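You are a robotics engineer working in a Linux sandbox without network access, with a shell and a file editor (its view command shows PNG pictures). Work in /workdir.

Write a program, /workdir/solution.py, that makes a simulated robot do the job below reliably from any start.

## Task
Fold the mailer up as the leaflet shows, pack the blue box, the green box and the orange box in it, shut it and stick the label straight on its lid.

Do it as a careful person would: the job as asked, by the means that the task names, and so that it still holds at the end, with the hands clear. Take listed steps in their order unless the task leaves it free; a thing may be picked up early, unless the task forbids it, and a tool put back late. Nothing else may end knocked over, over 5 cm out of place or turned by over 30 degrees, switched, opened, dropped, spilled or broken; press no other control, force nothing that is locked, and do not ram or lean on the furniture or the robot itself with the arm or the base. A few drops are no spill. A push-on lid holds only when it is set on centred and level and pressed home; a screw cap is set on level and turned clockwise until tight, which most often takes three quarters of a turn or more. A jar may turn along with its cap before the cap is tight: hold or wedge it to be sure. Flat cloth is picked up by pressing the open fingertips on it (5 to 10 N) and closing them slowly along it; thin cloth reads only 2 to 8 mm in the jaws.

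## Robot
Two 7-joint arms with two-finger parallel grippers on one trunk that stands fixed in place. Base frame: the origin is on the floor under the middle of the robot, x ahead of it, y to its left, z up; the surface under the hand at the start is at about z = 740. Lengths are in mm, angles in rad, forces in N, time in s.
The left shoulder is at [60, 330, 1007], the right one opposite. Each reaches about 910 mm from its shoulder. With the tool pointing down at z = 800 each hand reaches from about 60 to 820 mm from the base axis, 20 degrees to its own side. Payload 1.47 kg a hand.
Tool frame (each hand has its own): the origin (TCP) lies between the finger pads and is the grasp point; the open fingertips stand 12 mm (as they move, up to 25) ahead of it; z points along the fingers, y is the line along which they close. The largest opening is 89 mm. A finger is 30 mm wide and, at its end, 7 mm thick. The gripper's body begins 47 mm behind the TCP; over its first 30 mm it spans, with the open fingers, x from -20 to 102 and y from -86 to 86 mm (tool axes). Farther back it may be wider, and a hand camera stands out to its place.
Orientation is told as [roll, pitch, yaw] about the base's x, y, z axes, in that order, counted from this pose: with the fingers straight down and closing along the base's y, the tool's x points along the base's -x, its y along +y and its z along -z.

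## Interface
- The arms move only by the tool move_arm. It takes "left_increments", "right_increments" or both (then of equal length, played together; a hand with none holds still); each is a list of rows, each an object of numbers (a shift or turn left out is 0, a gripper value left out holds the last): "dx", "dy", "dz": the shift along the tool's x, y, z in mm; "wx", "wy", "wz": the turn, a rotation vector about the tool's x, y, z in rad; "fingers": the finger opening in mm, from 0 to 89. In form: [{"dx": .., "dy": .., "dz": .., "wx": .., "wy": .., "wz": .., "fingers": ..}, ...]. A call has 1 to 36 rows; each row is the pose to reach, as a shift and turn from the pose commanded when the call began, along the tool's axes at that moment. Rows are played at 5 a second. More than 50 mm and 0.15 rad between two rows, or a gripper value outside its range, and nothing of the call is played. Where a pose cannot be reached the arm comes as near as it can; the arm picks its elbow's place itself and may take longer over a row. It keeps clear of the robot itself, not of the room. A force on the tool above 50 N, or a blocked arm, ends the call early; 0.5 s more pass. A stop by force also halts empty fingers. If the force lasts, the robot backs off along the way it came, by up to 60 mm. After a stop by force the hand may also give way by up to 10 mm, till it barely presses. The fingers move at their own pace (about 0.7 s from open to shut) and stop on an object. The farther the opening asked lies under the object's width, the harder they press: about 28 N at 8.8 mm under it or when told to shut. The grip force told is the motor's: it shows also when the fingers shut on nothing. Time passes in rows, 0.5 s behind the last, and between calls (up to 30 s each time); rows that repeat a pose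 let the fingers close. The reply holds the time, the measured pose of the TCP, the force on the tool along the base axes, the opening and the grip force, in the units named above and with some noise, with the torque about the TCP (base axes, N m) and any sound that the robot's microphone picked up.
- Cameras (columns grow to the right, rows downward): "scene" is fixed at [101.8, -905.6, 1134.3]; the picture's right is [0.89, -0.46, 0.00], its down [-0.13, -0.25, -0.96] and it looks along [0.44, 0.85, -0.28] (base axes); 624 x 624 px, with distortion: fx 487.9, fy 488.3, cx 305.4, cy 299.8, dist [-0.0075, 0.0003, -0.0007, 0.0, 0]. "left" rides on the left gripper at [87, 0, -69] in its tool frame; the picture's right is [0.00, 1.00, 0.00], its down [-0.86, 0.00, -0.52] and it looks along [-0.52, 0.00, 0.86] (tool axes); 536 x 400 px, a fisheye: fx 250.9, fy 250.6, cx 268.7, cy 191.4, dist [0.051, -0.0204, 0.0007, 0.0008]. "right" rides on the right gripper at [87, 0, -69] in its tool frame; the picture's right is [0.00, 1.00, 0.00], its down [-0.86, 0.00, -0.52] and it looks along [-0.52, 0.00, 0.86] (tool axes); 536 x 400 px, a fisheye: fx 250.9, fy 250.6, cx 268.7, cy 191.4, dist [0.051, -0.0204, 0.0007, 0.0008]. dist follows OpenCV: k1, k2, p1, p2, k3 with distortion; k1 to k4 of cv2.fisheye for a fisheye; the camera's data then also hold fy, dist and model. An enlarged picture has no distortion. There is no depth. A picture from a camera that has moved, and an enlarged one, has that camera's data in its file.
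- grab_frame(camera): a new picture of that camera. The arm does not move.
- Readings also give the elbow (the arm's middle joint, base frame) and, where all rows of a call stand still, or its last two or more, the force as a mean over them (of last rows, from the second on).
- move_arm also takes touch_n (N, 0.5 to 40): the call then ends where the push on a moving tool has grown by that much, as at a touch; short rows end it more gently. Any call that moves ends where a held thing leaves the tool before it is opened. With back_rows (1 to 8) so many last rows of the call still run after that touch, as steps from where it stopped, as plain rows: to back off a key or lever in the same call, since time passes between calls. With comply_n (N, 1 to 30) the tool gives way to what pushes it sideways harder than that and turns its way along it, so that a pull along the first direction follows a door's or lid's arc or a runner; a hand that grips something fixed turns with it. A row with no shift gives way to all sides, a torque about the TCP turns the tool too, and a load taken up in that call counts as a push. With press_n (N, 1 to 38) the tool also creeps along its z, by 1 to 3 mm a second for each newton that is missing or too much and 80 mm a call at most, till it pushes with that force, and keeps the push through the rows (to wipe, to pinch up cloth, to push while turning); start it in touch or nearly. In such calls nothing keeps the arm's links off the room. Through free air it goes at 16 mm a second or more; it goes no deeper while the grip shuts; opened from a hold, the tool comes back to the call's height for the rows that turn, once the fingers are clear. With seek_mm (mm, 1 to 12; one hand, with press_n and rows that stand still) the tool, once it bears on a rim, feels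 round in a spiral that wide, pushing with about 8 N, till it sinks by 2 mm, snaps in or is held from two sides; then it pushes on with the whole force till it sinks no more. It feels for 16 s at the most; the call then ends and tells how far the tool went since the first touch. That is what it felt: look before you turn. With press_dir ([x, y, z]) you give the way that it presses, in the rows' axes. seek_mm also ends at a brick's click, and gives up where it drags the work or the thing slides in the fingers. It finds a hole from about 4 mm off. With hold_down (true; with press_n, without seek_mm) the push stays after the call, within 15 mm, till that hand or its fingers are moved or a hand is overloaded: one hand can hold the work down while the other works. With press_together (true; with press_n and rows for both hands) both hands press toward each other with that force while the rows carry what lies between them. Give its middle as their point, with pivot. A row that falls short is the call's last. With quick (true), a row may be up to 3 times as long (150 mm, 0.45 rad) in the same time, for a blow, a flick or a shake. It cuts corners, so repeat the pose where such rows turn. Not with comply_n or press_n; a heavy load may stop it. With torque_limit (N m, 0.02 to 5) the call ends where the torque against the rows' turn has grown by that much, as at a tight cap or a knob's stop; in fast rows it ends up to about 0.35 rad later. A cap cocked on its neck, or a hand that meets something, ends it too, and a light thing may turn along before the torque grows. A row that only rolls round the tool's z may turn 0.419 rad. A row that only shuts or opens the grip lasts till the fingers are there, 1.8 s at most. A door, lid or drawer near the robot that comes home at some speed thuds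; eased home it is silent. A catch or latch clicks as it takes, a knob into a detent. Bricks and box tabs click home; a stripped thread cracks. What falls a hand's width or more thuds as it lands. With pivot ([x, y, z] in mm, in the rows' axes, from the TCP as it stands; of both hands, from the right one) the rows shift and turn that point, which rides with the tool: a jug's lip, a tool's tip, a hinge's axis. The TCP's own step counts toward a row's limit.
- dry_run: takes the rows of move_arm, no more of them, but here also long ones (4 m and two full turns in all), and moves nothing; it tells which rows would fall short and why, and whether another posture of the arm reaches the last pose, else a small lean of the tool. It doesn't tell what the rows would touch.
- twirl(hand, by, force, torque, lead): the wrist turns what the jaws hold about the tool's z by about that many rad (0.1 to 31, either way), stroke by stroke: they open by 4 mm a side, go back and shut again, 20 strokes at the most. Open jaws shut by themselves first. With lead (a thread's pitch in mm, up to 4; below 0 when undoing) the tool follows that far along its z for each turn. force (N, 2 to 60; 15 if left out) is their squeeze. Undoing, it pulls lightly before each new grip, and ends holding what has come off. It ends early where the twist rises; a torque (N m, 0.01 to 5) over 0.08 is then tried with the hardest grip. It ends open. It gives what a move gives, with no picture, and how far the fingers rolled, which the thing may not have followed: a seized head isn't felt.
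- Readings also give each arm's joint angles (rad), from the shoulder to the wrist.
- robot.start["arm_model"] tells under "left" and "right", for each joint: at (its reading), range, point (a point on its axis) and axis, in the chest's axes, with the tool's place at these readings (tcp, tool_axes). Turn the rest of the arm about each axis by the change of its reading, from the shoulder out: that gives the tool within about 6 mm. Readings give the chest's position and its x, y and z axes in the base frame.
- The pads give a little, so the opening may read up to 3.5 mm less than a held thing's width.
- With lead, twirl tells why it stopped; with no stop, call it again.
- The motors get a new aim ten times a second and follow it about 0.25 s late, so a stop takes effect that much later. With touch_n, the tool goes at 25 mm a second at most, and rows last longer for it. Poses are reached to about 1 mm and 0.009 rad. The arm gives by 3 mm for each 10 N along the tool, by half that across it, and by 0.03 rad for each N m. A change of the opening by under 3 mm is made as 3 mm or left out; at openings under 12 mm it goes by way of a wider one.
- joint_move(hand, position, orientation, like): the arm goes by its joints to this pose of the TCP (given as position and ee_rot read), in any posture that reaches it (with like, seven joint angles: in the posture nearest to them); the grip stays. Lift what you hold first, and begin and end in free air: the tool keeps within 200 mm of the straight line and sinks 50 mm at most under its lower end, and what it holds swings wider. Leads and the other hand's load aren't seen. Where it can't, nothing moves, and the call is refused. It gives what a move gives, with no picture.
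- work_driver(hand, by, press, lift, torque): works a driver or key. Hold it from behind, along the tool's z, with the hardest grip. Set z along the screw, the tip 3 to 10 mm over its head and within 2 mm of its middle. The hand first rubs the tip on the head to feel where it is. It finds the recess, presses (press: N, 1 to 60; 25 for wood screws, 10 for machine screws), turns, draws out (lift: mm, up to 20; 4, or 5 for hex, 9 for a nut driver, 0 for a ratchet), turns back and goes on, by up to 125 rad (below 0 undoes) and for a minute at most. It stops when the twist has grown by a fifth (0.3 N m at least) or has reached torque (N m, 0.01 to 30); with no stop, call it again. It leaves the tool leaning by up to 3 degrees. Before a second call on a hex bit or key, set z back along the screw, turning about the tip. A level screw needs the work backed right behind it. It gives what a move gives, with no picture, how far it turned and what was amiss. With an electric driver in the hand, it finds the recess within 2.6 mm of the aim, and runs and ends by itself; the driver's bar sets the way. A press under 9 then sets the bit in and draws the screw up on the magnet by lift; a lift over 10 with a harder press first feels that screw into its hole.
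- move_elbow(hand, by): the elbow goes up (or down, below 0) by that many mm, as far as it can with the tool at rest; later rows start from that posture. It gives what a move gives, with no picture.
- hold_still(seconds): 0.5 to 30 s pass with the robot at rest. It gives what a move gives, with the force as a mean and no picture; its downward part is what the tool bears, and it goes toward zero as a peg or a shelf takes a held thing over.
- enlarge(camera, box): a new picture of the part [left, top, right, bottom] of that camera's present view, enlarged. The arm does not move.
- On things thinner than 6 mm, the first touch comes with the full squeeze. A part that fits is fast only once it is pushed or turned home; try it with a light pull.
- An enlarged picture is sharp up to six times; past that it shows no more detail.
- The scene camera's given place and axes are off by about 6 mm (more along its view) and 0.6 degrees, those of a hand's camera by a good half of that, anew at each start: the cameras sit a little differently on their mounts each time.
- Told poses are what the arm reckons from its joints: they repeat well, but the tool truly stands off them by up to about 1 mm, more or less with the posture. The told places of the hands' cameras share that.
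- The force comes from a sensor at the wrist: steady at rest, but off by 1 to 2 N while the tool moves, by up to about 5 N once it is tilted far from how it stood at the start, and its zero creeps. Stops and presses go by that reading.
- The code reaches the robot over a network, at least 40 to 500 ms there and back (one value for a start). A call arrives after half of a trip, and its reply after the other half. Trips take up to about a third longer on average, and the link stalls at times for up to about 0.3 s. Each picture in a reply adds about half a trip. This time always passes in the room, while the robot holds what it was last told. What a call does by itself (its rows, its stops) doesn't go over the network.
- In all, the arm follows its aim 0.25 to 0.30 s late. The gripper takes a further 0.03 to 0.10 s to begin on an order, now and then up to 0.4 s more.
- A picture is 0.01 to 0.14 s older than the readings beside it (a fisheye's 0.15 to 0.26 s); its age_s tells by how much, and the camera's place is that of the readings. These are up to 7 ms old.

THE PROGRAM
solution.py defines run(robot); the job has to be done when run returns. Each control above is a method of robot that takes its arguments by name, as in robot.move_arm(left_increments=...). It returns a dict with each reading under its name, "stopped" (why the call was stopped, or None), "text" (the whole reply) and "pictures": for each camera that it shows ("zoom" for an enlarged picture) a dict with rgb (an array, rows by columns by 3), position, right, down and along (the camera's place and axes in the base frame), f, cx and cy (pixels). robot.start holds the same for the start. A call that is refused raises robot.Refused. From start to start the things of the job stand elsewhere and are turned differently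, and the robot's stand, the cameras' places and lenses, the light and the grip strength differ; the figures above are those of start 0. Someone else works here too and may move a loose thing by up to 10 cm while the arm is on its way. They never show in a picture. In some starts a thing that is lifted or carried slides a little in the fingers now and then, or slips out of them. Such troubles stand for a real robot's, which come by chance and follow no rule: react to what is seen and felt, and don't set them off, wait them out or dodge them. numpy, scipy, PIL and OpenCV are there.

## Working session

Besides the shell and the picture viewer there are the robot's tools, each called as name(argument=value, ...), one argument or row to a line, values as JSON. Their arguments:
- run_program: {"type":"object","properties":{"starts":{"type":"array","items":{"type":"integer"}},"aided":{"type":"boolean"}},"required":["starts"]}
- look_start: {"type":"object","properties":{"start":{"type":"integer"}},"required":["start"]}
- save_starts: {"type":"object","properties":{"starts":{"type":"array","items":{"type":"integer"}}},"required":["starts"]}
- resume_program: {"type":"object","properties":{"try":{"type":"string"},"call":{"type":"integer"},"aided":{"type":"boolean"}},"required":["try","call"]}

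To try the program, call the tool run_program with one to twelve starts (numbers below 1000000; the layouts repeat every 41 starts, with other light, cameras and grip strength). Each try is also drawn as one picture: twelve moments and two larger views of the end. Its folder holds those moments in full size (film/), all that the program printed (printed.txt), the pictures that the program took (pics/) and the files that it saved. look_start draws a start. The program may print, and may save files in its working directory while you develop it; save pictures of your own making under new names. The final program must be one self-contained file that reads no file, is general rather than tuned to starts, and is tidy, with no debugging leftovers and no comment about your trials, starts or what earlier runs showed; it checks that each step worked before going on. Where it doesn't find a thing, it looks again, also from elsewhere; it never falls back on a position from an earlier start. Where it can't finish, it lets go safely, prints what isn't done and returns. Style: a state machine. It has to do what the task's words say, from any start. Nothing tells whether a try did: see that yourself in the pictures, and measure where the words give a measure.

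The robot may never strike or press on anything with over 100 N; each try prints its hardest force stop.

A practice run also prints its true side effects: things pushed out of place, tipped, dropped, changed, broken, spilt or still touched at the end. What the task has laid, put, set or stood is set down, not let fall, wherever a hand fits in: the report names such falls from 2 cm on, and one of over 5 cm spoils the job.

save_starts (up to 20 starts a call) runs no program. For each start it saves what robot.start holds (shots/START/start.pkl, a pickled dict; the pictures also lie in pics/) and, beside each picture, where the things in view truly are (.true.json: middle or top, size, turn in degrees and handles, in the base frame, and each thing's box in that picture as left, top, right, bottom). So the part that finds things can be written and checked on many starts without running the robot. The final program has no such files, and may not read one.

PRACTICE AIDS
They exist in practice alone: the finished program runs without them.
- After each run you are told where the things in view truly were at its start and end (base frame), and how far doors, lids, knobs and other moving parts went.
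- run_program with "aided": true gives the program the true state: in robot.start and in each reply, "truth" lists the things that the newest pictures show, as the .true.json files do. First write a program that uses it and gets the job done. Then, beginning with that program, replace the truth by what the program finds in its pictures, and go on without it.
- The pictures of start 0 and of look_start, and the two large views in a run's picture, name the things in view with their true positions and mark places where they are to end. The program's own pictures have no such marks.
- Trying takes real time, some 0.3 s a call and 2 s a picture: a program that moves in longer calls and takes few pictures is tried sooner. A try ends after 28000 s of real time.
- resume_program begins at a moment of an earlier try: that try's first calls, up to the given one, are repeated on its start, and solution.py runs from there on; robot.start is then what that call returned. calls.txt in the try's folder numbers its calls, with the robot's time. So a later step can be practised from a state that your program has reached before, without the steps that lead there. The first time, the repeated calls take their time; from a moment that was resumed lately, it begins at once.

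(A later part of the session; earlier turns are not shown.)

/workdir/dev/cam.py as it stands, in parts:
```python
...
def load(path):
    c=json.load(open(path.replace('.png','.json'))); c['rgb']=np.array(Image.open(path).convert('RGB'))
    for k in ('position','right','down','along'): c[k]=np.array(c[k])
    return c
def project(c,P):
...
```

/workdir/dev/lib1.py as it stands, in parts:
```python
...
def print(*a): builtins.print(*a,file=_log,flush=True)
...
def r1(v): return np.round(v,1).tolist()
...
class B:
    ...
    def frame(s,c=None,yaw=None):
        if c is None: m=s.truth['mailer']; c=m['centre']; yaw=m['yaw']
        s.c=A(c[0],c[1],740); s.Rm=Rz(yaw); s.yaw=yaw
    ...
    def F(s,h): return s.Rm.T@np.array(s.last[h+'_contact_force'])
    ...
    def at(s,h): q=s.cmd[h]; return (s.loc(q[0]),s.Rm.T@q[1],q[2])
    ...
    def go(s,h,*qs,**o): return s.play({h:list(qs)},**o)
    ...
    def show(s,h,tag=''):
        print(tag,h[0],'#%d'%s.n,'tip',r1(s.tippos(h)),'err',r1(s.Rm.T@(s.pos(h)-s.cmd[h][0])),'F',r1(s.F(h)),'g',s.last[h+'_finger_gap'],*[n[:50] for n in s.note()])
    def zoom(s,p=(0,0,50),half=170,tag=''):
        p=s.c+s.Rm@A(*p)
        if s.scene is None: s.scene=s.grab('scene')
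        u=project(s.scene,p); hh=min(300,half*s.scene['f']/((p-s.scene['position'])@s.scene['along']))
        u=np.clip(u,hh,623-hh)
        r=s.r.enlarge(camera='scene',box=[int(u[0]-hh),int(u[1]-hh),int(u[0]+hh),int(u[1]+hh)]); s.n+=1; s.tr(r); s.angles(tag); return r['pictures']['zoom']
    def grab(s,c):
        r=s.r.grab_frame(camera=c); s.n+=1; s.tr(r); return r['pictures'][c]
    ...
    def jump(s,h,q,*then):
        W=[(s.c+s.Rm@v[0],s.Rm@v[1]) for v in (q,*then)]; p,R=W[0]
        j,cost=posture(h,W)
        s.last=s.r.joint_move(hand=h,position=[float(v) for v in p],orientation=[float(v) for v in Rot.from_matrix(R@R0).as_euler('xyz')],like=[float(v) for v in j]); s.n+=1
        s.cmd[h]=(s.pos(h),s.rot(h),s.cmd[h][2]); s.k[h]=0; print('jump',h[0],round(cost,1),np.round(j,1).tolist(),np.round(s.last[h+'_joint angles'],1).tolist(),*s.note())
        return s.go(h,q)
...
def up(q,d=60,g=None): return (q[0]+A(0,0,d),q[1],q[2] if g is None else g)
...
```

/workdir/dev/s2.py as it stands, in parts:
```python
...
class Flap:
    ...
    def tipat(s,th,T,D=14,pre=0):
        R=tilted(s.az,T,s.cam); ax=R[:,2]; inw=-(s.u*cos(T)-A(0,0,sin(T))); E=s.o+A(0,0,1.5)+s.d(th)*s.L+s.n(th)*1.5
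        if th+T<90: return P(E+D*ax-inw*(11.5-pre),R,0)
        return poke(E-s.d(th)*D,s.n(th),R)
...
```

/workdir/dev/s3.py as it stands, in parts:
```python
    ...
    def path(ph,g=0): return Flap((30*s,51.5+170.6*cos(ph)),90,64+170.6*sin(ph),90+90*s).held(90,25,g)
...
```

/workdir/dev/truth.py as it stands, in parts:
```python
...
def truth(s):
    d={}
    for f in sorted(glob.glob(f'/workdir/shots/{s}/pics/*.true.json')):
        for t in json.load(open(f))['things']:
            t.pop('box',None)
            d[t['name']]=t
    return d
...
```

View /workdir/start0/pics/000_scene.png

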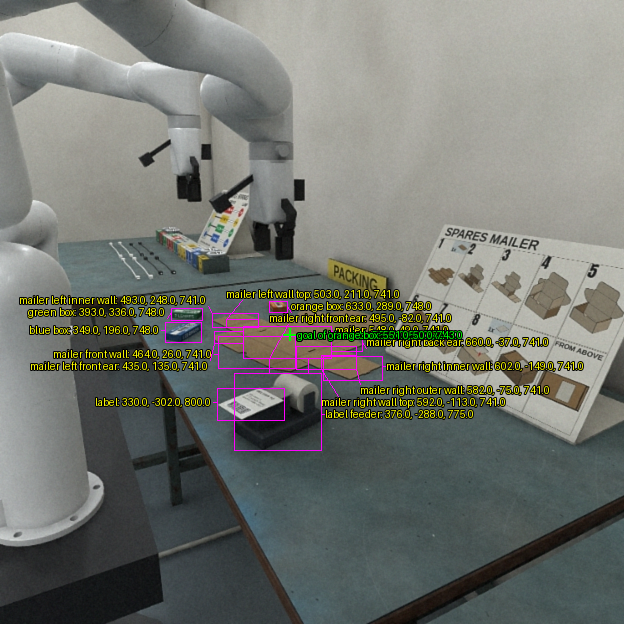

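```bash
cd /workdir && cat dev/geo.py dev/mont.py dev/last.sh dev/truth.py dev/cam.py; ls runs; cat runs/030*/log.txt
```

```text
import numpy as np, cv2, re
src=open('/workdir/dev/lib1.py').read()
exec(re.sub(r"_log=.*\ndef print.*\n","",src))
EAR=[(90,54.3),(133.5,54.3),(137.5,58.3),(137.5,103.5),(112.5,118),(90,119.3)]
WING=[(82,125),(91,126),(100,129),(113,136),(126,148),(143,167),(143,193),(82,214)]
def rect(x0,x1,y0,y1): return [(x0,y0),(x1,y0),(x1,y1),(x0,y1)]
def fl(p,sx=1,sy=1): return [(sx*x,sy*y) for x,y in p]
T={'base':(None,None,None,rect(-93.2,93.2,-51.5,51.5)),
 'fw':('base',(0,-51.5),(-1,0),rect(-90,90,-122,-51.5)),'bw':('base',(0,51.5),(1,0),rect(-90,90,51.5,122.4)),
 'lid':('bw',(0,122.4),(1,0),rect(-82,82,122.4,222.1)),'tf':('lid',(0,222.1),(1,0),[(-78,222.1),(78,222.1),(78,270),(73,281),(62,286),(-62,286),(-73,281),(-78,270)])}
for n,s in (('r',1),('l',-1)):
    T[n+'fe']=('fw',(90*s,0),(0,-s),fl(EAR,s,-1)); T[n+'be']=('bw',(90*s,0),(0,-s),fl(EAR,s)); T[n+'lw']=('lid',(82*s,0),(0,-s),fl(WING,s))
    T[n+'ow']=('base',(93.2*s,0),(0,-s),fl(rect(93.2,164.3,-52.8,52.8),s)); T[n+'wt']=(n+'ow',(164.3*s,0),(0,-s),fl(rect(164.3,171,-48.7,48.7),s))
    T[n+'iw']=(n+'wt',(171*s,0),(0,-s),fl([(171,-48.7),(239.5,-45.8),(242.5,-9),(242.5,9),(239.5,45.8),(171,48.7)],s))
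def panels(ang):
    F={}
    for n,(par,pt,ax,poly) in T.items():
        if par is None: F[n]=(np.eye(3),np.zeros(3)); continue
        R,t=F[par]; Q=rv(A(*ax,0)*np.radians(ang.get(n,0))); c=A(*pt,1.5)
        F[n]=(R@Q,t+R@(c-Q@c))
    return F
def on(ang,n,x,y,z=1.5): R,t=panels(ang)[n]; return R@A(x,y,z)+t
def _box(x,y,z,s=4):
    g=[np.linspace(a,b,max(2,int(abs(b-a)/s)+2)) for a,b in (x,y,z)]
    P=np.stack(np.meshgrid(*g,indexing='ij'),-1); m=np.ones(P.shape[:3],bool); m[1:-1,1:-1,1:-1]=False
    return P[m]
def _bar(a,b,w,r,s=4):
    a,b=A(*a),A(*b); L=np.linalg.norm(b-a); u=(b-a)/L; B=_box((-w,w),(-r,r),(-r*.5,L+r*.5),s)
    return np.stack([B[:,0],a[0]+B[:,2]*u[0]+B[:,1]*u[1],a[1]+B[:,2]*u[1]-B[:,1]*u[0]],-1)
_c={}
def hand_local(g):
    g=round(g)
    if g in _c: return _c[g]
    t=tip(g); H={}; h=g/2
    d=np.arcsin((h-9)/55)-np.radians(40.2); el=A(35,-91)+A(49*np.cos(d)+18*np.sin(d),-49*np.sin(d)+18*np.cos(d))
    f=np.vstack([_box((-12,12),(h,h+6),(t-4,t),3),_box((-16,16),(h,h+6),(t-45,t-4),3),_box((-8.5,8.5),(h+6,h+11.5),(t-45,t-5),3)])
    k=np.vstack([_bar((h+11,t-46),(h+26,t-61),11,6),_bar((h+26,t-61),el,7,5),_bar(el,(35,-91),7,5),_bar((h+11,t-46),(20,-76),10,4)])
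    m=A(1,-1,1); H['f+']=f; H['f-']=f*m; H['kn']=np.vstack([k,k*m])
    b=_box((-1,1),(-1,1),(0,1),0.1); w=np.minimum(1,b[:,2]*2.2)
    H['body']=np.stack([b[:,0]*(20+14*w),b[:,1]*(48-8*b[:,2]**2),-47-93*b[:,2]],-1)
    a=np.linspace(0,2*np.pi,24)[:,None]; z=np.linspace(-140,-290,16)[None]
    H['wrist']=np.stack([42*np.cos(a)+0*z,42*np.sin(a)+0*z,z+0*a],-1).reshape(-1,3)
    H['box']=_box((-55,-32),(-17,17),(-115,-70),6)
    cb=_bar((32,-128),(92,-88),7,7,6)[:,[1,0,2]]
    H['cam']=np.vstack([_box((77,110),(-15,15),(-100,-60),6),cb])
    _c[g]=H; return H
def hand(q): return {k:q[0]+v@q[1].T for k,v in hand_local(q[2]).items()}
def pdist(P,poly):
    V=np.array(poly,float); E=np.roll(V,-1,0)-V; D=P[:,None]-V
    t=np.clip((D*E).sum(-1)/(E*E).sum(-1),0,1); d=np.linalg.norm(D-t[...,None]*E,axis=-1).min(1)
    cr=E[:,0]*D[...,1]-E[:,1]*D[...,0]; ins=(cr>=0).all(1)|(cr<=0).all(1)
    return np.where(ins,0,d)
def check(q,ang,other=None,lim=8,skip=()):
    H=hand(q); out=[]
    for n,(R,t) in panels(ang).items():
        for k,Pn in H.items():
            if n in skip or (n,k[0]) in skip: continue
            L=(Pn-t)@R; m=abs(L[:,2]-1.5)<lim+2
            if not m.any(): continue
            L=L[m]; d=np.hypot(pdist(L[:,:2],T[n][3]),np.maximum(abs(L[:,2]-1.5)-1.5,0)).min()
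            if d<lim: out.append('%s/%s %.0f'%(k,n,d))
    for k,Pn in H.items():
        if Pn[:,2].min()<lim: out.append('%s/table %.0f'%(k,Pn[:,2].min()))
    if other is not None:
        from scipy.spatial import cKDTree
        O=hand(other)
        best=min((cKDTree(v).query(w)[0].min(),k,j) for k,v in O.items() for j,w in H.items())
        if best[0]<30: out.append('%s/OTHER-%s %.0f'%(best[2],best[1],best[0]))
    return out
def draw(items,view=(30,35),s=1.1,size=380,cols=4,centre=(30,0,70),out='/workdir/dev/o.png'):
    ims=[]
    for qs,ang in items:
        for v in (view if isinstance(view,list) else [view]):
            az,el=v; d=A(sin(az)*cos(el),-cos(az)*cos(el),sin(el)); ex=A(cos(az),sin(az),0); ey=np.cross(d,ex)
            pr=lambda P:np.stack([size/2+s*(P-centre)@ex,size/2-s*(P-centre)@ey],-1)
            im=np.full((size,size,3),255,np.uint8); pts=[];col=[]
            for n,(R,t) in panels(ang).items():
                V=np.array(T[n][3],float); g=np.stack(np.meshgrid(*[np.arange(V[:,i].min(),V[:,i].max()+.1,1) for i in (0,1)]),-1).reshape(-1,2); g=g[pdist(g,V)==0]
                Pn=np.c_[g,np.full(len(g),1.5)]@R.T+t; pts.append(Pn); col.append(np.tile(A(90,150,200)*(.6+.4*abs(R[:,2]@A(.3,-.5,.8))),(len(g),1)))
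                for a,b in zip(V,np.roll(V,-1,0)):
                    e=np.c_[np.linspace(a,b,150),np.full(150,1.5)]@R.T+t+d; pts.append(e); col.append(np.zeros((150,3)))
            for i,q in enumerate(qs):
                for k,Pn in hand(q).items(): pts.append(Pn); col.append(np.tile({'f':(0,0,200),'k':(0,130,0),'c':(200,0,0)}.get(k[0],(150,150,150)),(len(Pn),1)))
            Pn=np.vstack(pts); C=np.vstack(col); o=np.argsort(Pn@d); u=pr(Pn[o]).astype(int); m=(u>=0).all(1)&(u<size-1).all(1); u=u[m]; C=C[o][m]
            u4=(u[:,None]+np.array([(0,0),(1,0),(0,1),(1,1)])).reshape(-1,2); im[u4[:,1],u4[:,0]]=np.repeat(C,4,0)
            ims.append(im)
    while len(ims)%cols: ims.append(ims[0]*0)
    cv2.imwrite(out,np.vstack([np.hstack(ims[i:i+cols]) for i in range(0,len(ims),cols)]))
from scipy.spatial import cKDTree
def cloud(ang,skip=()):
    out=[]
    for n,(R,t) in panels(ang).items():
        if n in skip: continue
        V=np.array(T[n][3],float); g=np.stack(np.meshgrid(*[np.arange(V[:,i].min(),V[:,i].max()+.1,3) for i in (0,1)]),-1).reshape(-1,2); g=g[pdist(g,V)==0]
        g=np.vstack([g]+[np.linspace(a,b,40) for a,b in zip(V,np.roll(V,-1,0))])
        out.append(np.c_[g,np.full(len(g),1.5)]@R.T+t)
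    return np.vstack(out)
def room(q,tree,parts=('kn','body','box','cam','wrist')):
    H=hand(q); Pn=np.vstack([H[k][::3] for k in parts])
    return min(tree.query(Pn,distance_upper_bound=31.5)[0].min()-1.5,Pn[:,2].min(),30)
import sys,glob
from PIL import Image, ImageDraw
def mont(files,out,cols=3,w=520):
    ims=[Image.open(f).convert('RGB') for f in files]
    h=max(int(i.size[1]*w/i.size[0]) for i in ims)
    M=Image.new('RGB',(w*min(cols,len(ims)),h*((len(ims)+cols-1)//cols)))
    for k,(i,f) in enumerate(zip(ims,files)):
        i=i.resize((w,int(i.size[1]*w/i.size[0])),Image.LANCZOS); ImageDraw.Draw(i).text((3,3),f.split('/')[-1][:-4],fill=(255,0,0)); M.paste(i,((k%cols)*w,(k//cols)*h))
    M.save(out)
if __name__=='__main__':
    # mont.py run pattern cols w [from:to]
    run=sorted(glob.glob('/workdir/runs/*'),key=lambda s:int(s.split('/')[-1].split('_')[0]))[-1] if sys.argv[1]=='-' else glob.glob(f'/workdir/runs/{sys.argv[1]}*')[0]
    fs=sorted(f for f in glob.glob(f'{run}/pics/*{sys.argv[2]}*.png') if '/000_' not in f)
    if len(sys.argv)>5: fs=eval(f'fs[{sys.argv[5]}]') if ':' in sys.argv[5] else [fs[int(i)] for i in sys.argv[5].split(',')]
    print(run,len(fs)); mont(fs,'/workdir/dev/m.png',int(sys.argv[3]),int(sys.argv[4]))
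#!/bin/bash
d=$(ls -d /workdir/runs/* | sort -V | tail -1); echo $d; cat $d/log.txt | cut -c1-${1:-220}
import json,glob,pickle
def truth(s):
    d={}
    for f in sorted(glob.glob(f'/workdir/shots/{s}/pics/*.true.json')):
        for t in json.load(open(f))['things']:
            t.pop('box',None)
            d[t['name']]=t
    return d
def start(s): return pickle.load(open(f'/workdir/shots/{s}/start.pkl','rb'))
import numpy as np, json, cv2
from PIL import Image
def load(path):
    c=json.load(open(path.replace('.png','.json'))); c['rgb']=np.array(Image.open(path).convert('RGB'))
    for k in ('position','right','down','along'): c[k]=np.array(c[k])
    return c
def project(c,P):
    d=np.asarray(P,float)-c['position']; x=d@c['right']; y=d@c['down']; z=d@c['along']
    m=c.get('model'); fy=c.get('fy',c['f'])
    if m=='fisheye':
        r=np.hypot(x,y)+1e-9; t=np.arctan2(r,z); k=c['dist']; t2=t*t
        td=t*(1+t2*(k[0]+t2*(k[1]+t2*(k[2]+t2*k[3]))))
        u,v=x*td/r,y*td/r
    else:
        u,v=x/z,y/z
        if m=='radial':
            k=c['dist']; r2=u*u+v*v; g=1+r2*(k[0]+r2*(k[1]+r2*k[4]))
            u,v=u*g+2*k[2]*u*v+k[3]*(r2+2*u*u), v*g+k[2]*(r2+2*v*v)+2*k[3]*u*v
    return np.stack([c['f']*u+c['cx'],fy*v+c['cy']],-1)
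def ortho(c,o,ex,ey,xr,yr,s):
    xs=np.arange(xr[0],xr[1],s); ys=np.arange(yr[1],yr[0],-s)
    P=np.array(o)+xs[None,:,None]*np.array(ex)+ys[:,None,None]*np.array(ey)
    uv=project(c,P).astype(np.float32)
    return cv2.remap(c['rgb'],uv[...,0],uv[...,1],cv2.INTER_CUBIC)
003_start0
004_start2
005_start12
006_start12
007_start12
008_start12
009_start12
010_start12
011_start12
012_start12
013_start12
014_start12
015_start12
016_start12
017_start12
018_start12
019_start12
020_start12
021_start12
022_start12
023_start12
024_start12
025_start12
026_start12
027_start12
028_start4
029_start4
030_start4
150 r #54 tip [38.4, -4.6, 34.2] err [-1.5, -1.2, 2.0] F [-0.2, -8.2, 8.3] g 0.0
   @  #56 fw=147 lbe=90 lfe=-28 rbe=88 rfe=-28 ([457.0, 65.0, 741.0], -86.0, 0)
   @  #58 fw=66 lbe=90 lfe=-10 rbe=88 rfe=-10 ([457.0, 65.0, 741.0], -86.0, 0)
158 r #59 tip [39.9, -1.9, 25.8] err [-0.1, -2.5, 1.4] F [2.2, -9.9, 8.4] g 0.0
   @  #60 fw=156 lbe=90 lfe=-58 rbe=88 rfe=-58 ([457.0, 65.0, 741.0], -86.0, 0)
   @  #62 fw=77 lbe=90 lfe=-28 rbe=88 rfe=-28 ([457.0, 65.0, 741.0], -86.0, 0)
166 r #63 tip [39.8, 1.6, 21.3] err [-0.2, -1.7, 4.0] F [3.5, -9.6, 13.1] g 0.0
   @  #64 fw=161 lbe=90 lfe=-76 rbe=88 rfe=-76 ([457.0, 65.0, 741.0], -86.0, 0)
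   @  #66 fw=80 lbe=90 lfe=-37 rbe=88 rfe=-37 ([457.0, 65.0, 741.0], -86.0, 0)
174 r #67 tip [39.6, 2.8, 19.9] err [-0.4, -2.2, 9.5] F [7.6, -17.3, 28.3] g 0.0
   @  #68 fw=162 lbe=90 lfe=-79 rbe=88 rfe=-79 ([457.0, 65.0, 741.0], -86.0, 0)
   @  #70 fw=93 lbe=90 lfe=-40 rbe=88 rfe=-40 ([457.0, 65.0, 741.0], -86.0, 0)
```

```bash
cd /workdir && cat dev/e11.py; head -c 3500 runs/029*/log.txt; sed -n 48,58p runs/029*/calls.txt | cut -c1-150; python3 dev/mont.py 030 zoom 4 380 -4:
```

```text
def run(robot):
    b=B(robot,53); b.frame((457,65),-86); f=Flap((40,-51.5),-90,71,180); h='right'; last=143
    for to in (150,158,166,174):
        b.go(h,*[f.tipat(t,20) for t in (*np.arange(last,to,8),to,to,to)],step=12); b.show(h,to); b.zoom((0,0,40),130)
        b.go(h,*[f.tipat(t,20) for t in np.linspace(to,62,8)]); b.zoom((0,0,40),130); last=62
jump l 2.8 [-0.6, 0.2, 0.9, 2.1, -0.1, 0.9, -2.7] [-0.6, 0.2, 0.9, 2.1, -0.1, 0.9, -2.7]
jump r 0.0 [-0.4, 0.5, 1.1, 2.0, -0.1, 0.7, -2.5] [-0.4, 0.5, 1.1, 2.0, -0.1, 0.7, -2.5]
hold r #8 tip [7.6, 34.9, 3.2] err [0.0, 0.0, 0.0] F [12.2, -7.8, 25.4] g 0.0
table left 0.42
pre l #12 tip [-101.4, 81.4, 2.1] err [-4.7, 0.4, -0.2] F [-5.2, -0.5, 2.0] g 71.1
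nick l #13 tip [-83.3, 81.7, 46.4] err [-4.9, 0.7, 2.5] F [-6.9, -3.0, 7.7] g 71.4
   @  #15 lbe=22 ([456.0, 66.0, 741.0], -86.0, 0)
over l #17 tip [-57.7, 80.9, 11.0] err [-0.1, -0.0, 0.6] F [0.3, 0.5, 2.1] g 0.0
   @  #19 lbe=90 ([456.0, 67.0, 741.0], -86.0, 0)
OFF #20 right [-1.9, 2.0, -14.3] [-0.1, 0.3, 0.0] [-0.162, 0.773, 0.822, 2.025, -0.36, 0.379, -2.436]
jump r 0.1 [-0.3, 0.6, 1.0, 1.7, -0.5, 1.1, -2.3] [-0.3, 0.6, 1.0, 1.7, -0.5, 1.1, -2.4]
jump l 0.0 [-1.1, 0.5, 1.6, 2.3, -0.2, 0.7, -2.5] [-1.1, 0.6, 1.6, 2.3, -0.3, 0.7, -2.5]
hold l #29 tip [-8.2, 34.9, 3.5] err [0.0, 0.0, 0.0] F [-10.9, -6.9, 26.0] g 0.0
table right 0.52
pre r #33 tip [100.6, 81.6, 2.3] err [3.8, 0.6, -0.2] F [5.4, -1.8, 3.4] g 71.4
nick r #34 tip [83.2, 82.1, 45.3] err [4.6, 1.1, 1.2] F [8.2, -3.4, 7.2] g 71.8
   @  #36 lbe=90 rbe=22 ([456.0, 66.0, 741.0], -86.0, 0)
over r #38 tip [57.4, 80.9, 10.8] err [-0.2, -0.0, 0.4] F [0.6, 0.2, 1.5] g 0.0
   @  #40 lbe=90 rbe=88 ([457.0, 66.0, 741.0], -86.0, 0)
jump r 48.5 [0.7, 0.0, 0.2, 2.2, -0.1, 0.9, 2.4] [0.5, 0.0, 0.4, 2.2, -0.1, 0.9, 2.4]
hold l #44 tip [-6.5, 35.8, 3.6] err [0.0, 0.0, 0.0] F [-5.4, 6.4, 24.5] g 0.0
table right 0.52
pre r #48 tip [40.7, -85.9, 1.6] err [0.6, -7.8, -1.2] F [2.7, -12.2, 7.7] g 72.6
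NOTE #49 right [-32.8, -3.3, -56.9] [-1.1, 10.3, 0.6] [0.522, 0.353, 0.319, 2.285, -0.326, 0.501, 2.597] ['stopped in row 3 (right hand): the held thing left the tool; the commanded pose is now the measured one']
nick r #49 tip [41.1, -87.6, 4.9] err [0.0, 0.0, 0.0] F [-0.0, -1.7, -0.1] g 69.2 stopped in row 3 (right hand): the held thing left
   @  #51 fw=14 lbe=90 rbe=88 ([457.0, 65.0, 741.0], -86.0, 0)
over r #53 tip [39.3, -8.5, 40.2] err [-0.8, -0.4, 1.8] F [1.1, -5.4, 4.3] g 0.0
OFF #55 left [-11.0, -2.3, -14.4] [0.3, 1.2, -0.2] [-0.668, 0.691, 1.004, 2.347, -0.503, 0.29, -2.419]
   @  #58 fw=71 lbe=90 lfe=-1 rbe=88 rfe=-1 ([457.0, 65.0, 741.0], -86.0, 0)
front r #61 tip [39.7, -51.4, 48.2] err [-0.3, 0.1, 3.0] F [2.6, -3.4, 8.1] g 3.0
jump l 0.4 [-1.4, 1.3, 2.1, 2.5, -0.9, 1.7, -1.8] [-1.4, 1.3, 2.1, 2.5, -0.9, 1.7, -1.8]
ear l #68 tip [-60.4, -27.1, 32.4] err [-0.3, 0.1, 0.2] F [0.2, -0.0, -0.1] g 0.0
   @  #69 fw=90 lbe=90 lfe=170 rbe=87 rfe=-1 ([440.0, 102.0, 741.0], -86.0, 0)
   @  #71 fw=90 lbe=90 lfe=88 rbe=87 rfe=-1 ([440.0, 102.0, 741.0], -86.0, 0)
   @  #77 lbe=90 lfe=88 rbe=87 rfe=-1 ([441.0, 100.0, 742.0], -85.0, 0)
jump l 2.1 [0.5, -0.4, -0.0, 2.6, 0.3, 0.8, 1.9] [0.4, -0.4, 0.0, 2.6, 0.3, 0.8, 1.9]
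NOTE #80 left [0.1, 0.2, 24.7] [0.3, 0.6, -0.3] [0.501, -0.182, -0.014, 2.723, 0.429, 0.447, 1.759] ['stopped in row 4 (left hand): the force on the tool passed its limit at 50 N (the readings are from after the stop); the commanded pose is now the measured one']
NOTE #82 left [3.5, 1.1, 30.2] [0.3, -3.6, 0.3] [0.492, -0.173, -0.023, 2.702, 0.429, 0.454, 1.752] ['stopped in row 1 (left hand): the force on the tool passed its limit at 50 N (the readings are from after the stop); the commanded pose is now the measured one']
front l #82 tip [-40.8, -46.4, 75.7] err [0.0, 0.0, 0.0] F [0.4, -0.8, 2.3] g 0.0 stopped in row 1 (left hand): the for48 92.4 s move_arm
49 93.9 s move_arm
50 95.4 s move_arm
51 95.5 s enlarge
52 99.7 s move_arm
53 104.0 s move_arm
54 106.2 s move_arm
55 107.2 s move_arm
56 108.2 s move_arm
57 110.5 s move_arm
58 110.6 s enlarge
/workdir/runs/030_start4 4
```

View /workdir/dev/m.png

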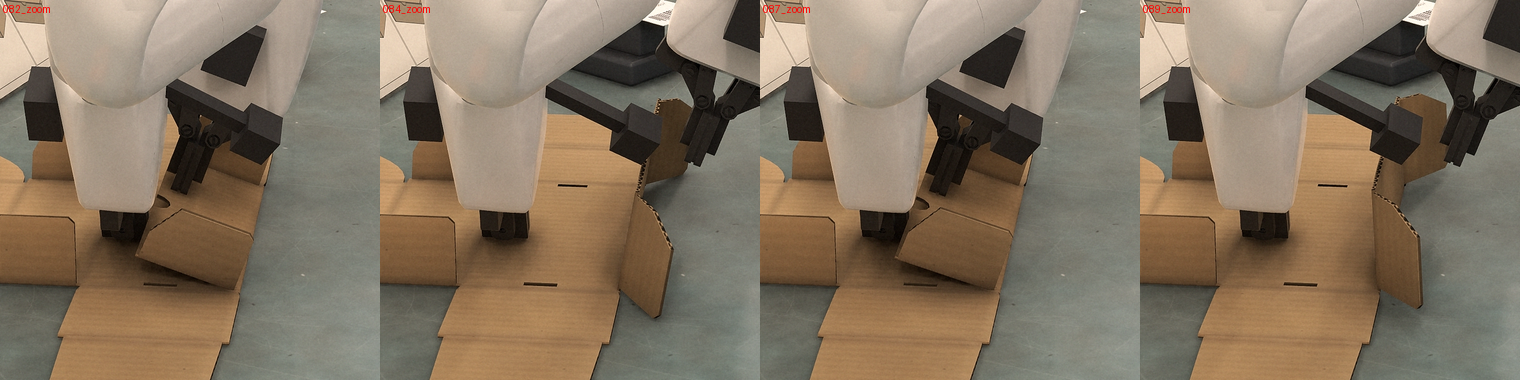

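```bash
cd /workdir && cat > dev/e12.py <<'EOF'
def run(robot):
    b=B(robot,53); b.frame((457,65),-86); f=Flap((40,-51.5),-90,71,180); h='right'
    b.go(h,*[f.tipat(t,20) for t in np.linspace(143,55,10)],up(f.tipat(55,20),120)); b.zoom((0,0,40),130)
    f=Flap((90,81),0,47.5,90); q=up(f.tipat(75,26),70); b.jump(h,up(q,60),q,f.tipat(170,26)); b.go(h,q,f.tipat(75,26))
    for tag,to,dw,pn in (('again',170,0,0),('again',170,0,0),('dwell',170,15,0),('178',178,0,0),('hard',178,0,25),('hard2',178,0,35)):
        b.go(h,*[f.tipat(t,26) for t in (*np.arange(75,to,8),to,to,to)],step=12); b.show(h,tag)
        if dw: robot.hold_still(seconds=dw); b.n+=1
        if pn: b.go(h,*[b.at(h)]*8,press_n=pn,press_dir=(0,0,-1)); b.show(h,'pressed')
        b.zoom((60,60,20),130)
        b.go(h,*[f.tipat(t,26) for t in np.linspace(to,75,12)]); b.zoom((60,60,20),130)
EOF
cat dev/lib1.py dev/s2.py dev/s3.py dev/e12.py > solution.py
```

```text
(no output)
```

resume_program(
  try="029_start4",
  call=53,
  aided=true,
)

```text
start 4: the program ran to its end; ended at 177 s after 33 calls; force stops 0; side effects: sp mailer is still touched; picture: runs/031_start4/film.png
truly, at the start (base frame, mm): mailer middle [456.0, 66.0, 741.0], turned -86.0 degrees; blue box middle [428.0, 402.0, 748.0], turned -52.0 degrees; mailer inside top [460.0, 66.0, 743.0], turned -86.0 degrees; green box middle [547.0, 429.0, 748.0], turned 31.0 degrees; orange box middle [612.0, 286.0, 748.0], turned -41.0 degrees; label middle [445.0, -289.0, 800.0], turned -123.0 degrees; mailer right outer wall middle [464.0, -63.0, 741.0], turned to -0.0 degrees (shut 90.0, open 0.0); mailer right wall top middle [467.0, -102.0, 741.0], turned to -0.0 degrees (shut 90.0, open 0.0); mailer right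 front ear middle [378.0, -53.0, 741.0], turned to -0.0 degrees (shut 90.0, open 0.0); mailer right back ear middle [549.0, -41.0, 741.0], turned to 0.0 degrees (shut 90.0, open 0.0); mailer right inner wall middle [470.0, -140.0, 741.0], turned to -0.0 degrees (shut 90.0, open 0.0); mailer front wall middle [369.0, 60.0, 741.0], turned to 0.0 degrees (shut 90.0, open 0.0); mailer back wall middle [542.0, 72.0, 741.0], turned to -0.0 degrees (shut 90.0, open 0.0); mailer right lid wing middle [634.0, -30.0, 741.0], turned to 0.0 degrees (shut 90.0, open 0.0); mailer lid middle [628.0, 77.0, 741.0], turned to -0.0 degrees (shut 90.0, open 0.0); mailer left front ear middle [363.0, 172.0, 741.0], turned to -0.0 degrees (shut 90.0, open 0.0)
truly, at the end (base frame, mm): mailer middle [456.0, 64.0, 741.0], turned -86.0 degrees; blue box middle [428.0, 402.0, 748.0], turned -52.0 degrees; mailer inside top [460.0, 65.0, 743.0], turned -86.0 degrees; green box middle [547.0, 429.0, 748.0], turned 31.0 degrees; orange box middle [612.0, 286.0, 748.0], turned -41.0 degrees; label middle [445.0, -289.0, 800.0], turned -123.0 degrees; mailer right back ear middle [547.0, -14.0, 764.0], turned to 103.6 degrees (shut 90.0, open 0.0); mailer back wall middle [543.0, 71.0, 741.0], turned to 0.0 degrees (shut 90.0, open 0.0); mailer left back ear middle [535.0, 160.0, 764.0], turned to 90.2 degrees (shut 90.0, open 0.0); mailer right outer wall middle [465.0, -64.0, 742.0], turned to 0.1 degrees (shut 90.0, open 0.0); mailer right lid wing middle [635.0, -31.0, 742.0], turned to 0.3 degrees (shut 90.0, open 0.0); mailer right wall top middle [468.0, -103.0, 742.0], turned to -0.0 degrees (shut 90.0, open 0.0); mailer front wall middle [387.0, 60.0, 772.0], turned to 59.5 degrees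 (shut 90.0, open 0.0); mailer left outer wall middle [447.0, 193.0, 742.0], turned to 0.0 degrees (shut 90.0, open 0.0); mailer right inner wall middle [471.0, -141.0, 742.0], turned to -0.0 degrees (shut 90.0, open 0.0); mailer left front ear middle [379.0, 172.0, 771.0], turned to -0.7 degrees (shut 90.0, open 0.0)
truly, parts that move: mailer right outer wall turns from 90 (shut) to 0 (open) degrees: -0 at the start, -0 to 0.1 on the way, 0.1 at the end; mailer right wall top turns from 90 (shut) to 0 (open) degrees: -0 at the start, -0 to -0 on the way, -0 at the end; mailer right front ear turns from 90 (shut) to 0 (open) degrees: -0 at the start, -9.1 to -0 on the way, -9.1 at the end; mailer right back ear turns from 90 (shut) to 0 (open) degrees: 0 at the start, 0 to 172 on the way, 103.6 at the end; mailer right inner wall turns from 90 (shut) to 0 (open) degrees: -0 at the start, -0 to -0 on the way, -0 at the end; mailer front wall turns from 90 (shut) to 0 (open) degrees: 0 at the start, 0 to 139.8 on the way, 59.5 at the end; mailer back wall turns from 90 (shut) to 0 (open) degrees: -0 at the start, -0 to -0 on the way, 0 at the end; mailer right lid wing turns from 90 (shut) to 0 (open) degrees: 0 at the start, 0 to 0.3 on the way, 0.3 at the end
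```

```bash
cd /workdir && dev/last.sh 160
```

```text
/workdir/runs/031_start4
   @  #56 fw=60 lbe=90 rbe=88 ([457.0, 65.0, 741.0], -86.0, 0)
jump r 1.9 [-0.5, 0.4, 1.0, 1.9, 0.1, 0.8, -2.8] [-0.5, 0.4, 1.0, 2.0, 0.1, 0.8, -2.8]
again r #60 tip [58.1, 81.7, 10.8] err [0.5, 0.6, 0.4] F [0.5, -0.1, 1.4] g 0.0
   @  #61 fw=60 lbe=90 rbe=167 ([456.0, 65.0, 741.0], -86.0, 0)
   @  #63 fw=60 lbe=90 rbe=93 ([456.0, 65.0, 741.0], -86.0, 0)
again r #64 tip [57.9, 81.3, 11.2] err [0.2, 0.2, 0.8] F [0.5, -0.1, 1.1] g 0.0
   @  #65 fw=60 lbe=90 rbe=167 ([456.0, 65.0, 741.0], -86.0, 0)
   @  #67 fw=60 lbe=90 rbe=96 ([456.0, 65.0, 741.0], -86.0, 0)
dwell r #68 tip [58.1, 81.2, 10.7] err [0.4, 0.1, 0.3] F [0.9, -0.1, 1.0] g 0.0
   @  #70 fw=60 lbe=90 rbe=168 ([456.0, 65.0, 741.0], -86.0, 0)
   @  #72 fw=60 lbe=90 rbe=101 ([456.0, 65.0, 741.0], -86.0, 0)
178 r #73 tip [57.2, 81.5, 8.4] err [0.5, 0.5, 1.8] F [1.9, -1.1, 4.0] g 0.0
   @  #74 fw=60 lbe=90 rbe=172 ([456.0, 65.0, 741.0], -86.0, 0)
   @  #76 fw=60 lbe=90 rbe=102 ([456.0, 65.0, 741.0], -86.0, 0)
hard r #77 tip [57.5, 81.3, 8.4] err [0.7, 0.3, 1.8] F [3.2, -1.9, 5.3] g 0.0
pressed r #78 tip [57.3, 81.5, 7.3] err [0.0, 0.0, 0.0] F [8.6, -9.6, 25.3] g 0.0
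   @  #79 fw=60 lbe=90 rbe=172 ([456.0, 65.0, 741.0], -86.0, 0)
OFF #80 right [-0.3, 0.9, -12.5] [-0.1, 0.1, -0.2] [-0.394, 0.737, 0.848, 2.021, -0.188, 0.485, -2.768]
   @  #81 fw=60 lbe=90 rbe=103 ([456.0, 65.0, 741.0], -86.0, 0)
hard2 r #82 tip [57.6, 81.1, 8.5] err [0.8, 0.1, 1.9] F [2.4, -1.4, 4.0] g 0.0
pressed r #83 tip [57.3, 80.9, 7.2] err [0.0, 0.0, 0.0] F [12.5, -14.5, 34.9] g 0.0
   @  #84 fw=60 lbe=90 rbe=172 ([456.0, 65.0, 741.0], -86.0, 0)
OFF #85 right [-0.5, 0.6, -17.3] [-0.1, 0.1, -0.3] [-0.401, 0.756, 0.853, 2.019, -0.218, 0.478, -2.749]
   @  #86 fw=60 lbe=90 rbe=104 ([456.0, 64.0, 741.0], -86.0, 0)
```

```bash
cd /workdir && python3 dev/mont.py 031 zoom 3 500 0,1,12
```

```text
/workdir/runs/031_start4 3
```

View /workdir/dev/m.png

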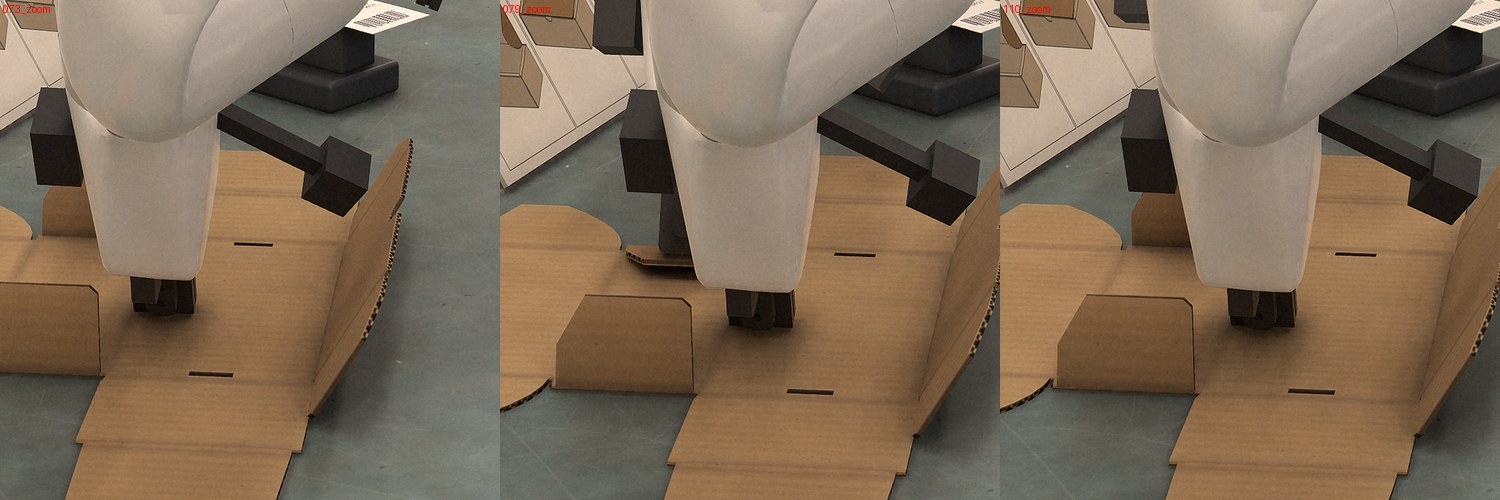

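```bash
cd /workdir && cat > dev/e12.py <<'EOF'
def run(robot):
    b=B(robot,53); b.frame((457,65),-86); f=Flap((40,-51.5),-90,71,180); h='right'
    def z(tag):
        b.grab('scene'); print(tag,b.last['time_s'],b.truth['mailer front wall']['now'],r1(b.F(h)))
    z('start')
    for t in (120,100,85,77,70,62,55): b.go(h,f.tipat(t,20),step=12); z(t)
    for tag,dw in (('again',0),('again',0),('dwell',12),('again',0),('again',0),('again',0)):
        b.go(h,*[f.tipat(t,20) for t in (*np.arange(55,141,8),141,141)],step=12)
        if dw: robot.hold_still(seconds=dw); b.n+=1
        z(tag); b.go(h,*[f.tipat(t,20) for t in np.linspace(141,55,10)]); z('  rest')
    robot.hold_still(seconds=20); z('later')
EOF
cat dev/lib1.py dev/s2.py dev/s3.py dev/e12.py > solution.py
```

```text
(no output)
```

resume_program(
  try="029_start4",
  call=53,
  aided=true,
)

```text
start 4: the program ran to its end; ended at 180 s after 42 calls; force stops 0; side effects: sp mailer is still touched; sp mailer front is still touched; picture: runs/032_start4/film.png
truly, at the start (base frame, mm): mailer middle [456.0, 66.0, 741.0], turned -86.0 degrees; blue box middle [428.0, 402.0, 748.0], turned -52.0 degrees; mailer inside top [460.0, 66.0, 743.0], turned -86.0 degrees; green box middle [547.0, 429.0, 748.0], turned 31.0 degrees; orange box middle [612.0, 286.0, 748.0], turned -41.0 degrees; label middle [445.0, -289.0, 800.0], turned -123.0 degrees; mailer right outer wall middle [464.0, -63.0, 741.0], turned to -0.0 degrees (shut 90.0, open 0.0); mailer right wall top middle [467.0, -102.0, 741.0], turned to -0.0 degrees (shut 90.0, open 0.0); mailer right front ear middle [378.0, -53.0, 741.0], turned to -0.0 degrees (shut 90.0, open 0.0); mailer right back ear middle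 [549.0, -41.0, 741.0], turned to 0.0 degrees (shut 90.0, open 0.0); mailer right inner wall middle [470.0, -140.0, 741.0], turned to -0.0 degrees (shut 90.0, open 0.0); mailer front wall middle [369.0, 60.0, 741.0], turned to 0.0 degrees (shut 90.0, open 0.0); mailer back wall middle [542.0, 72.0, 741.0], turned to -0.0 degrees (shut 90.0, open 0.0); mailer right lid wing middle [634.0, -30.0, 741.0], turned to 0.0 degrees (shut 90.0, open 0.0); mailer lid middle [628.0, 77.0, 741.0], turned to -0.0 degrees (shut 90.0, open 0.0); mailer left front ear middle [363.0, 172.0, 741.0], turned to -0.0 degrees (shut 90.0, open 0.0)
truly, at the end (base frame, mm): mailer middle [457.0, 65.0, 741.0], turned -86.0 degrees; blue box middle [428.0, 402.0, 748.0], turned -52.0 degrees; mailer inside top [461.0, 65.0, 743.0], turned -86.0 degrees; green box middle [547.0, 429.0, 748.0], turned 31.0 degrees; orange box middle [612.0, 286.0, 748.0], turned -41.0 degrees; label middle [445.0, -289.0, 800.0], turned -123.0 degrees; mailer back wall middle [544.0, 71.0, 741.0], turned to 0.0 degrees (shut 90.0, open 0.0); mailer front wall middle [386.0, 60.0, 771.0], turned to 55.9 degrees (shut 90.0, open 0.0); mailer left back ear middle [536.0, 161.0, 764.0], turned to 90.2 degrees (shut 90.0, open 0.0); mailer right front ear middle [394.0, -52.0, 769.0], turned to -0.9 degrees (shut 90.0, open 0.0); mailer left outer wall middle [448.0, 194.0, 742.0], turned to 0.0 degrees (shut 90.0, open 0.0); mailer right back ear middle [549.0, -20.0, 764.0], turned to 87.4 degrees (shut 90.0, open 0.0); mailer left front ear middle [379.0, 173.0, 769.0], turned to -0.9 degrees (shut 90.0, open 0.0); mailer lid middle [629.0, 77.0, 742.0], turned to -0.0 degrees (shut 90.0, open 0.0); mailer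 right outer wall middle [466.0, -64.0, 742.0], turned to 0.1 degrees (shut 90.0, open 0.0); mailer left wall top middle [446.0, 233.0, 742.0], turned to -0.0 degrees (shut 90.0, open 0.0)
truly, parts that move: mailer right outer wall turns from 90 (shut) to 0 (open) degrees: -0 at the start, -0 to 0.1 on the way, 0.1 at the end; mailer right wall top turns from 90 (shut) to 0 (open) degrees: -0 at the start, -0 to -0 on the way, -0 at the end; mailer right front ear turns from 90 (shut) to 0 (open) degrees: -0 at the start, -10.6 to -0 on the way, -0.9 at the end; mailer right back ear turns from 90 (shut) to 0 (open) degrees: 0 at the start, 0 to 87.5 on the way, 87.4 at the end; mailer right inner wall turns from 90 (shut) to 0 (open) degrees: -0 at the start, -0 to -0 on the way, -0 at the end; mailer front wall turns from 90 (shut) to 0 (open) degrees: 0 at the start, 0 to 140.2 on the way, 55.9 at the end; mailer back wall turns from 90 (shut) to 0 (open) degrees: -0 at the start, -0 to -0 on the way, 0 at the end; mailer right lid wing turns from 90 (shut) to 0 (open) degrees: 0 at the start, 0 to 0 on the way, 0 at the end
```

```bash
cd /workdir && dev/last.sh 160
```

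```text
/workdir/runs/032_start4
start 104.0 139.9 [1.1, -5.4, 4.3]
120 105.1 120.9 [-0.2, -0.9, 1.0]
100 106.2 101.3 [0.3, 0.3, 4.6]
85 107.3 87.7 [1.8, -0.4, 9.1]
77 108.2 81.3 [4.2, -2.2, 15.7]
70 109.0 75.1 [7.0, -5.9, 22.5]
62 109.9 65.3 [7.9, -11.8, 24.7]
55 110.8 55.9 [9.4, -16.3, 25.9]
again 114.1 139.5 [1.5, -5.3, 3.9]
  rest 116.8 55.4 [7.9, -15.9, 24.2]
again 120.1 139.6 [1.1, -6.2, 3.5]
  rest 122.8 56.2 [7.9, -15.3, 25.0]
dwell 126.0 140.2 [1.0, -5.5, 3.9]
  rest 141.3 56.2 [8.5, -15.8, 25.5]
again 144.6 139.6 [1.0, -5.7, 3.3]
  rest 147.2 56.1 [8.2, -15.2, 25.1]
again 150.5 140.0 [1.4, -5.8, 4.1]
  rest 153.2 56.4 [9.0, -16.0, 25.9]
again 156.5 139.9 [1.2, -5.7, 3.7]
  rest 159.2 56.8 [9.3, -17.0, 28.3]
later 159.2 55.9 [9.3, -17.0, 28.3]
```

```bash
cd /workdir && python3 - <<'EOF'
import glob,sys; sys.path.insert(0,'dev')
from cam import *
fs=sorted(glob.glob('runs/032_start4/pics/*scene.png'))[1:9]
ims=[]
for f in fs[:8]:
    c=load(f); u=project(c,[400,30,800]).astype(int); ims.append(cv2.resize(c['rgb'][u[1]-70:u[1]+50,u[0]-60:u[0]+60],None,fx=3.2,fy=3.2,interpolation=cv2.INTER_CUBIC))
Image.fromarray(np.vstack([np.hstack(ims[:4]),np.hstack(ims[4:])])).save('dev/m.png')
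EOF
```

```text
(no output)
```

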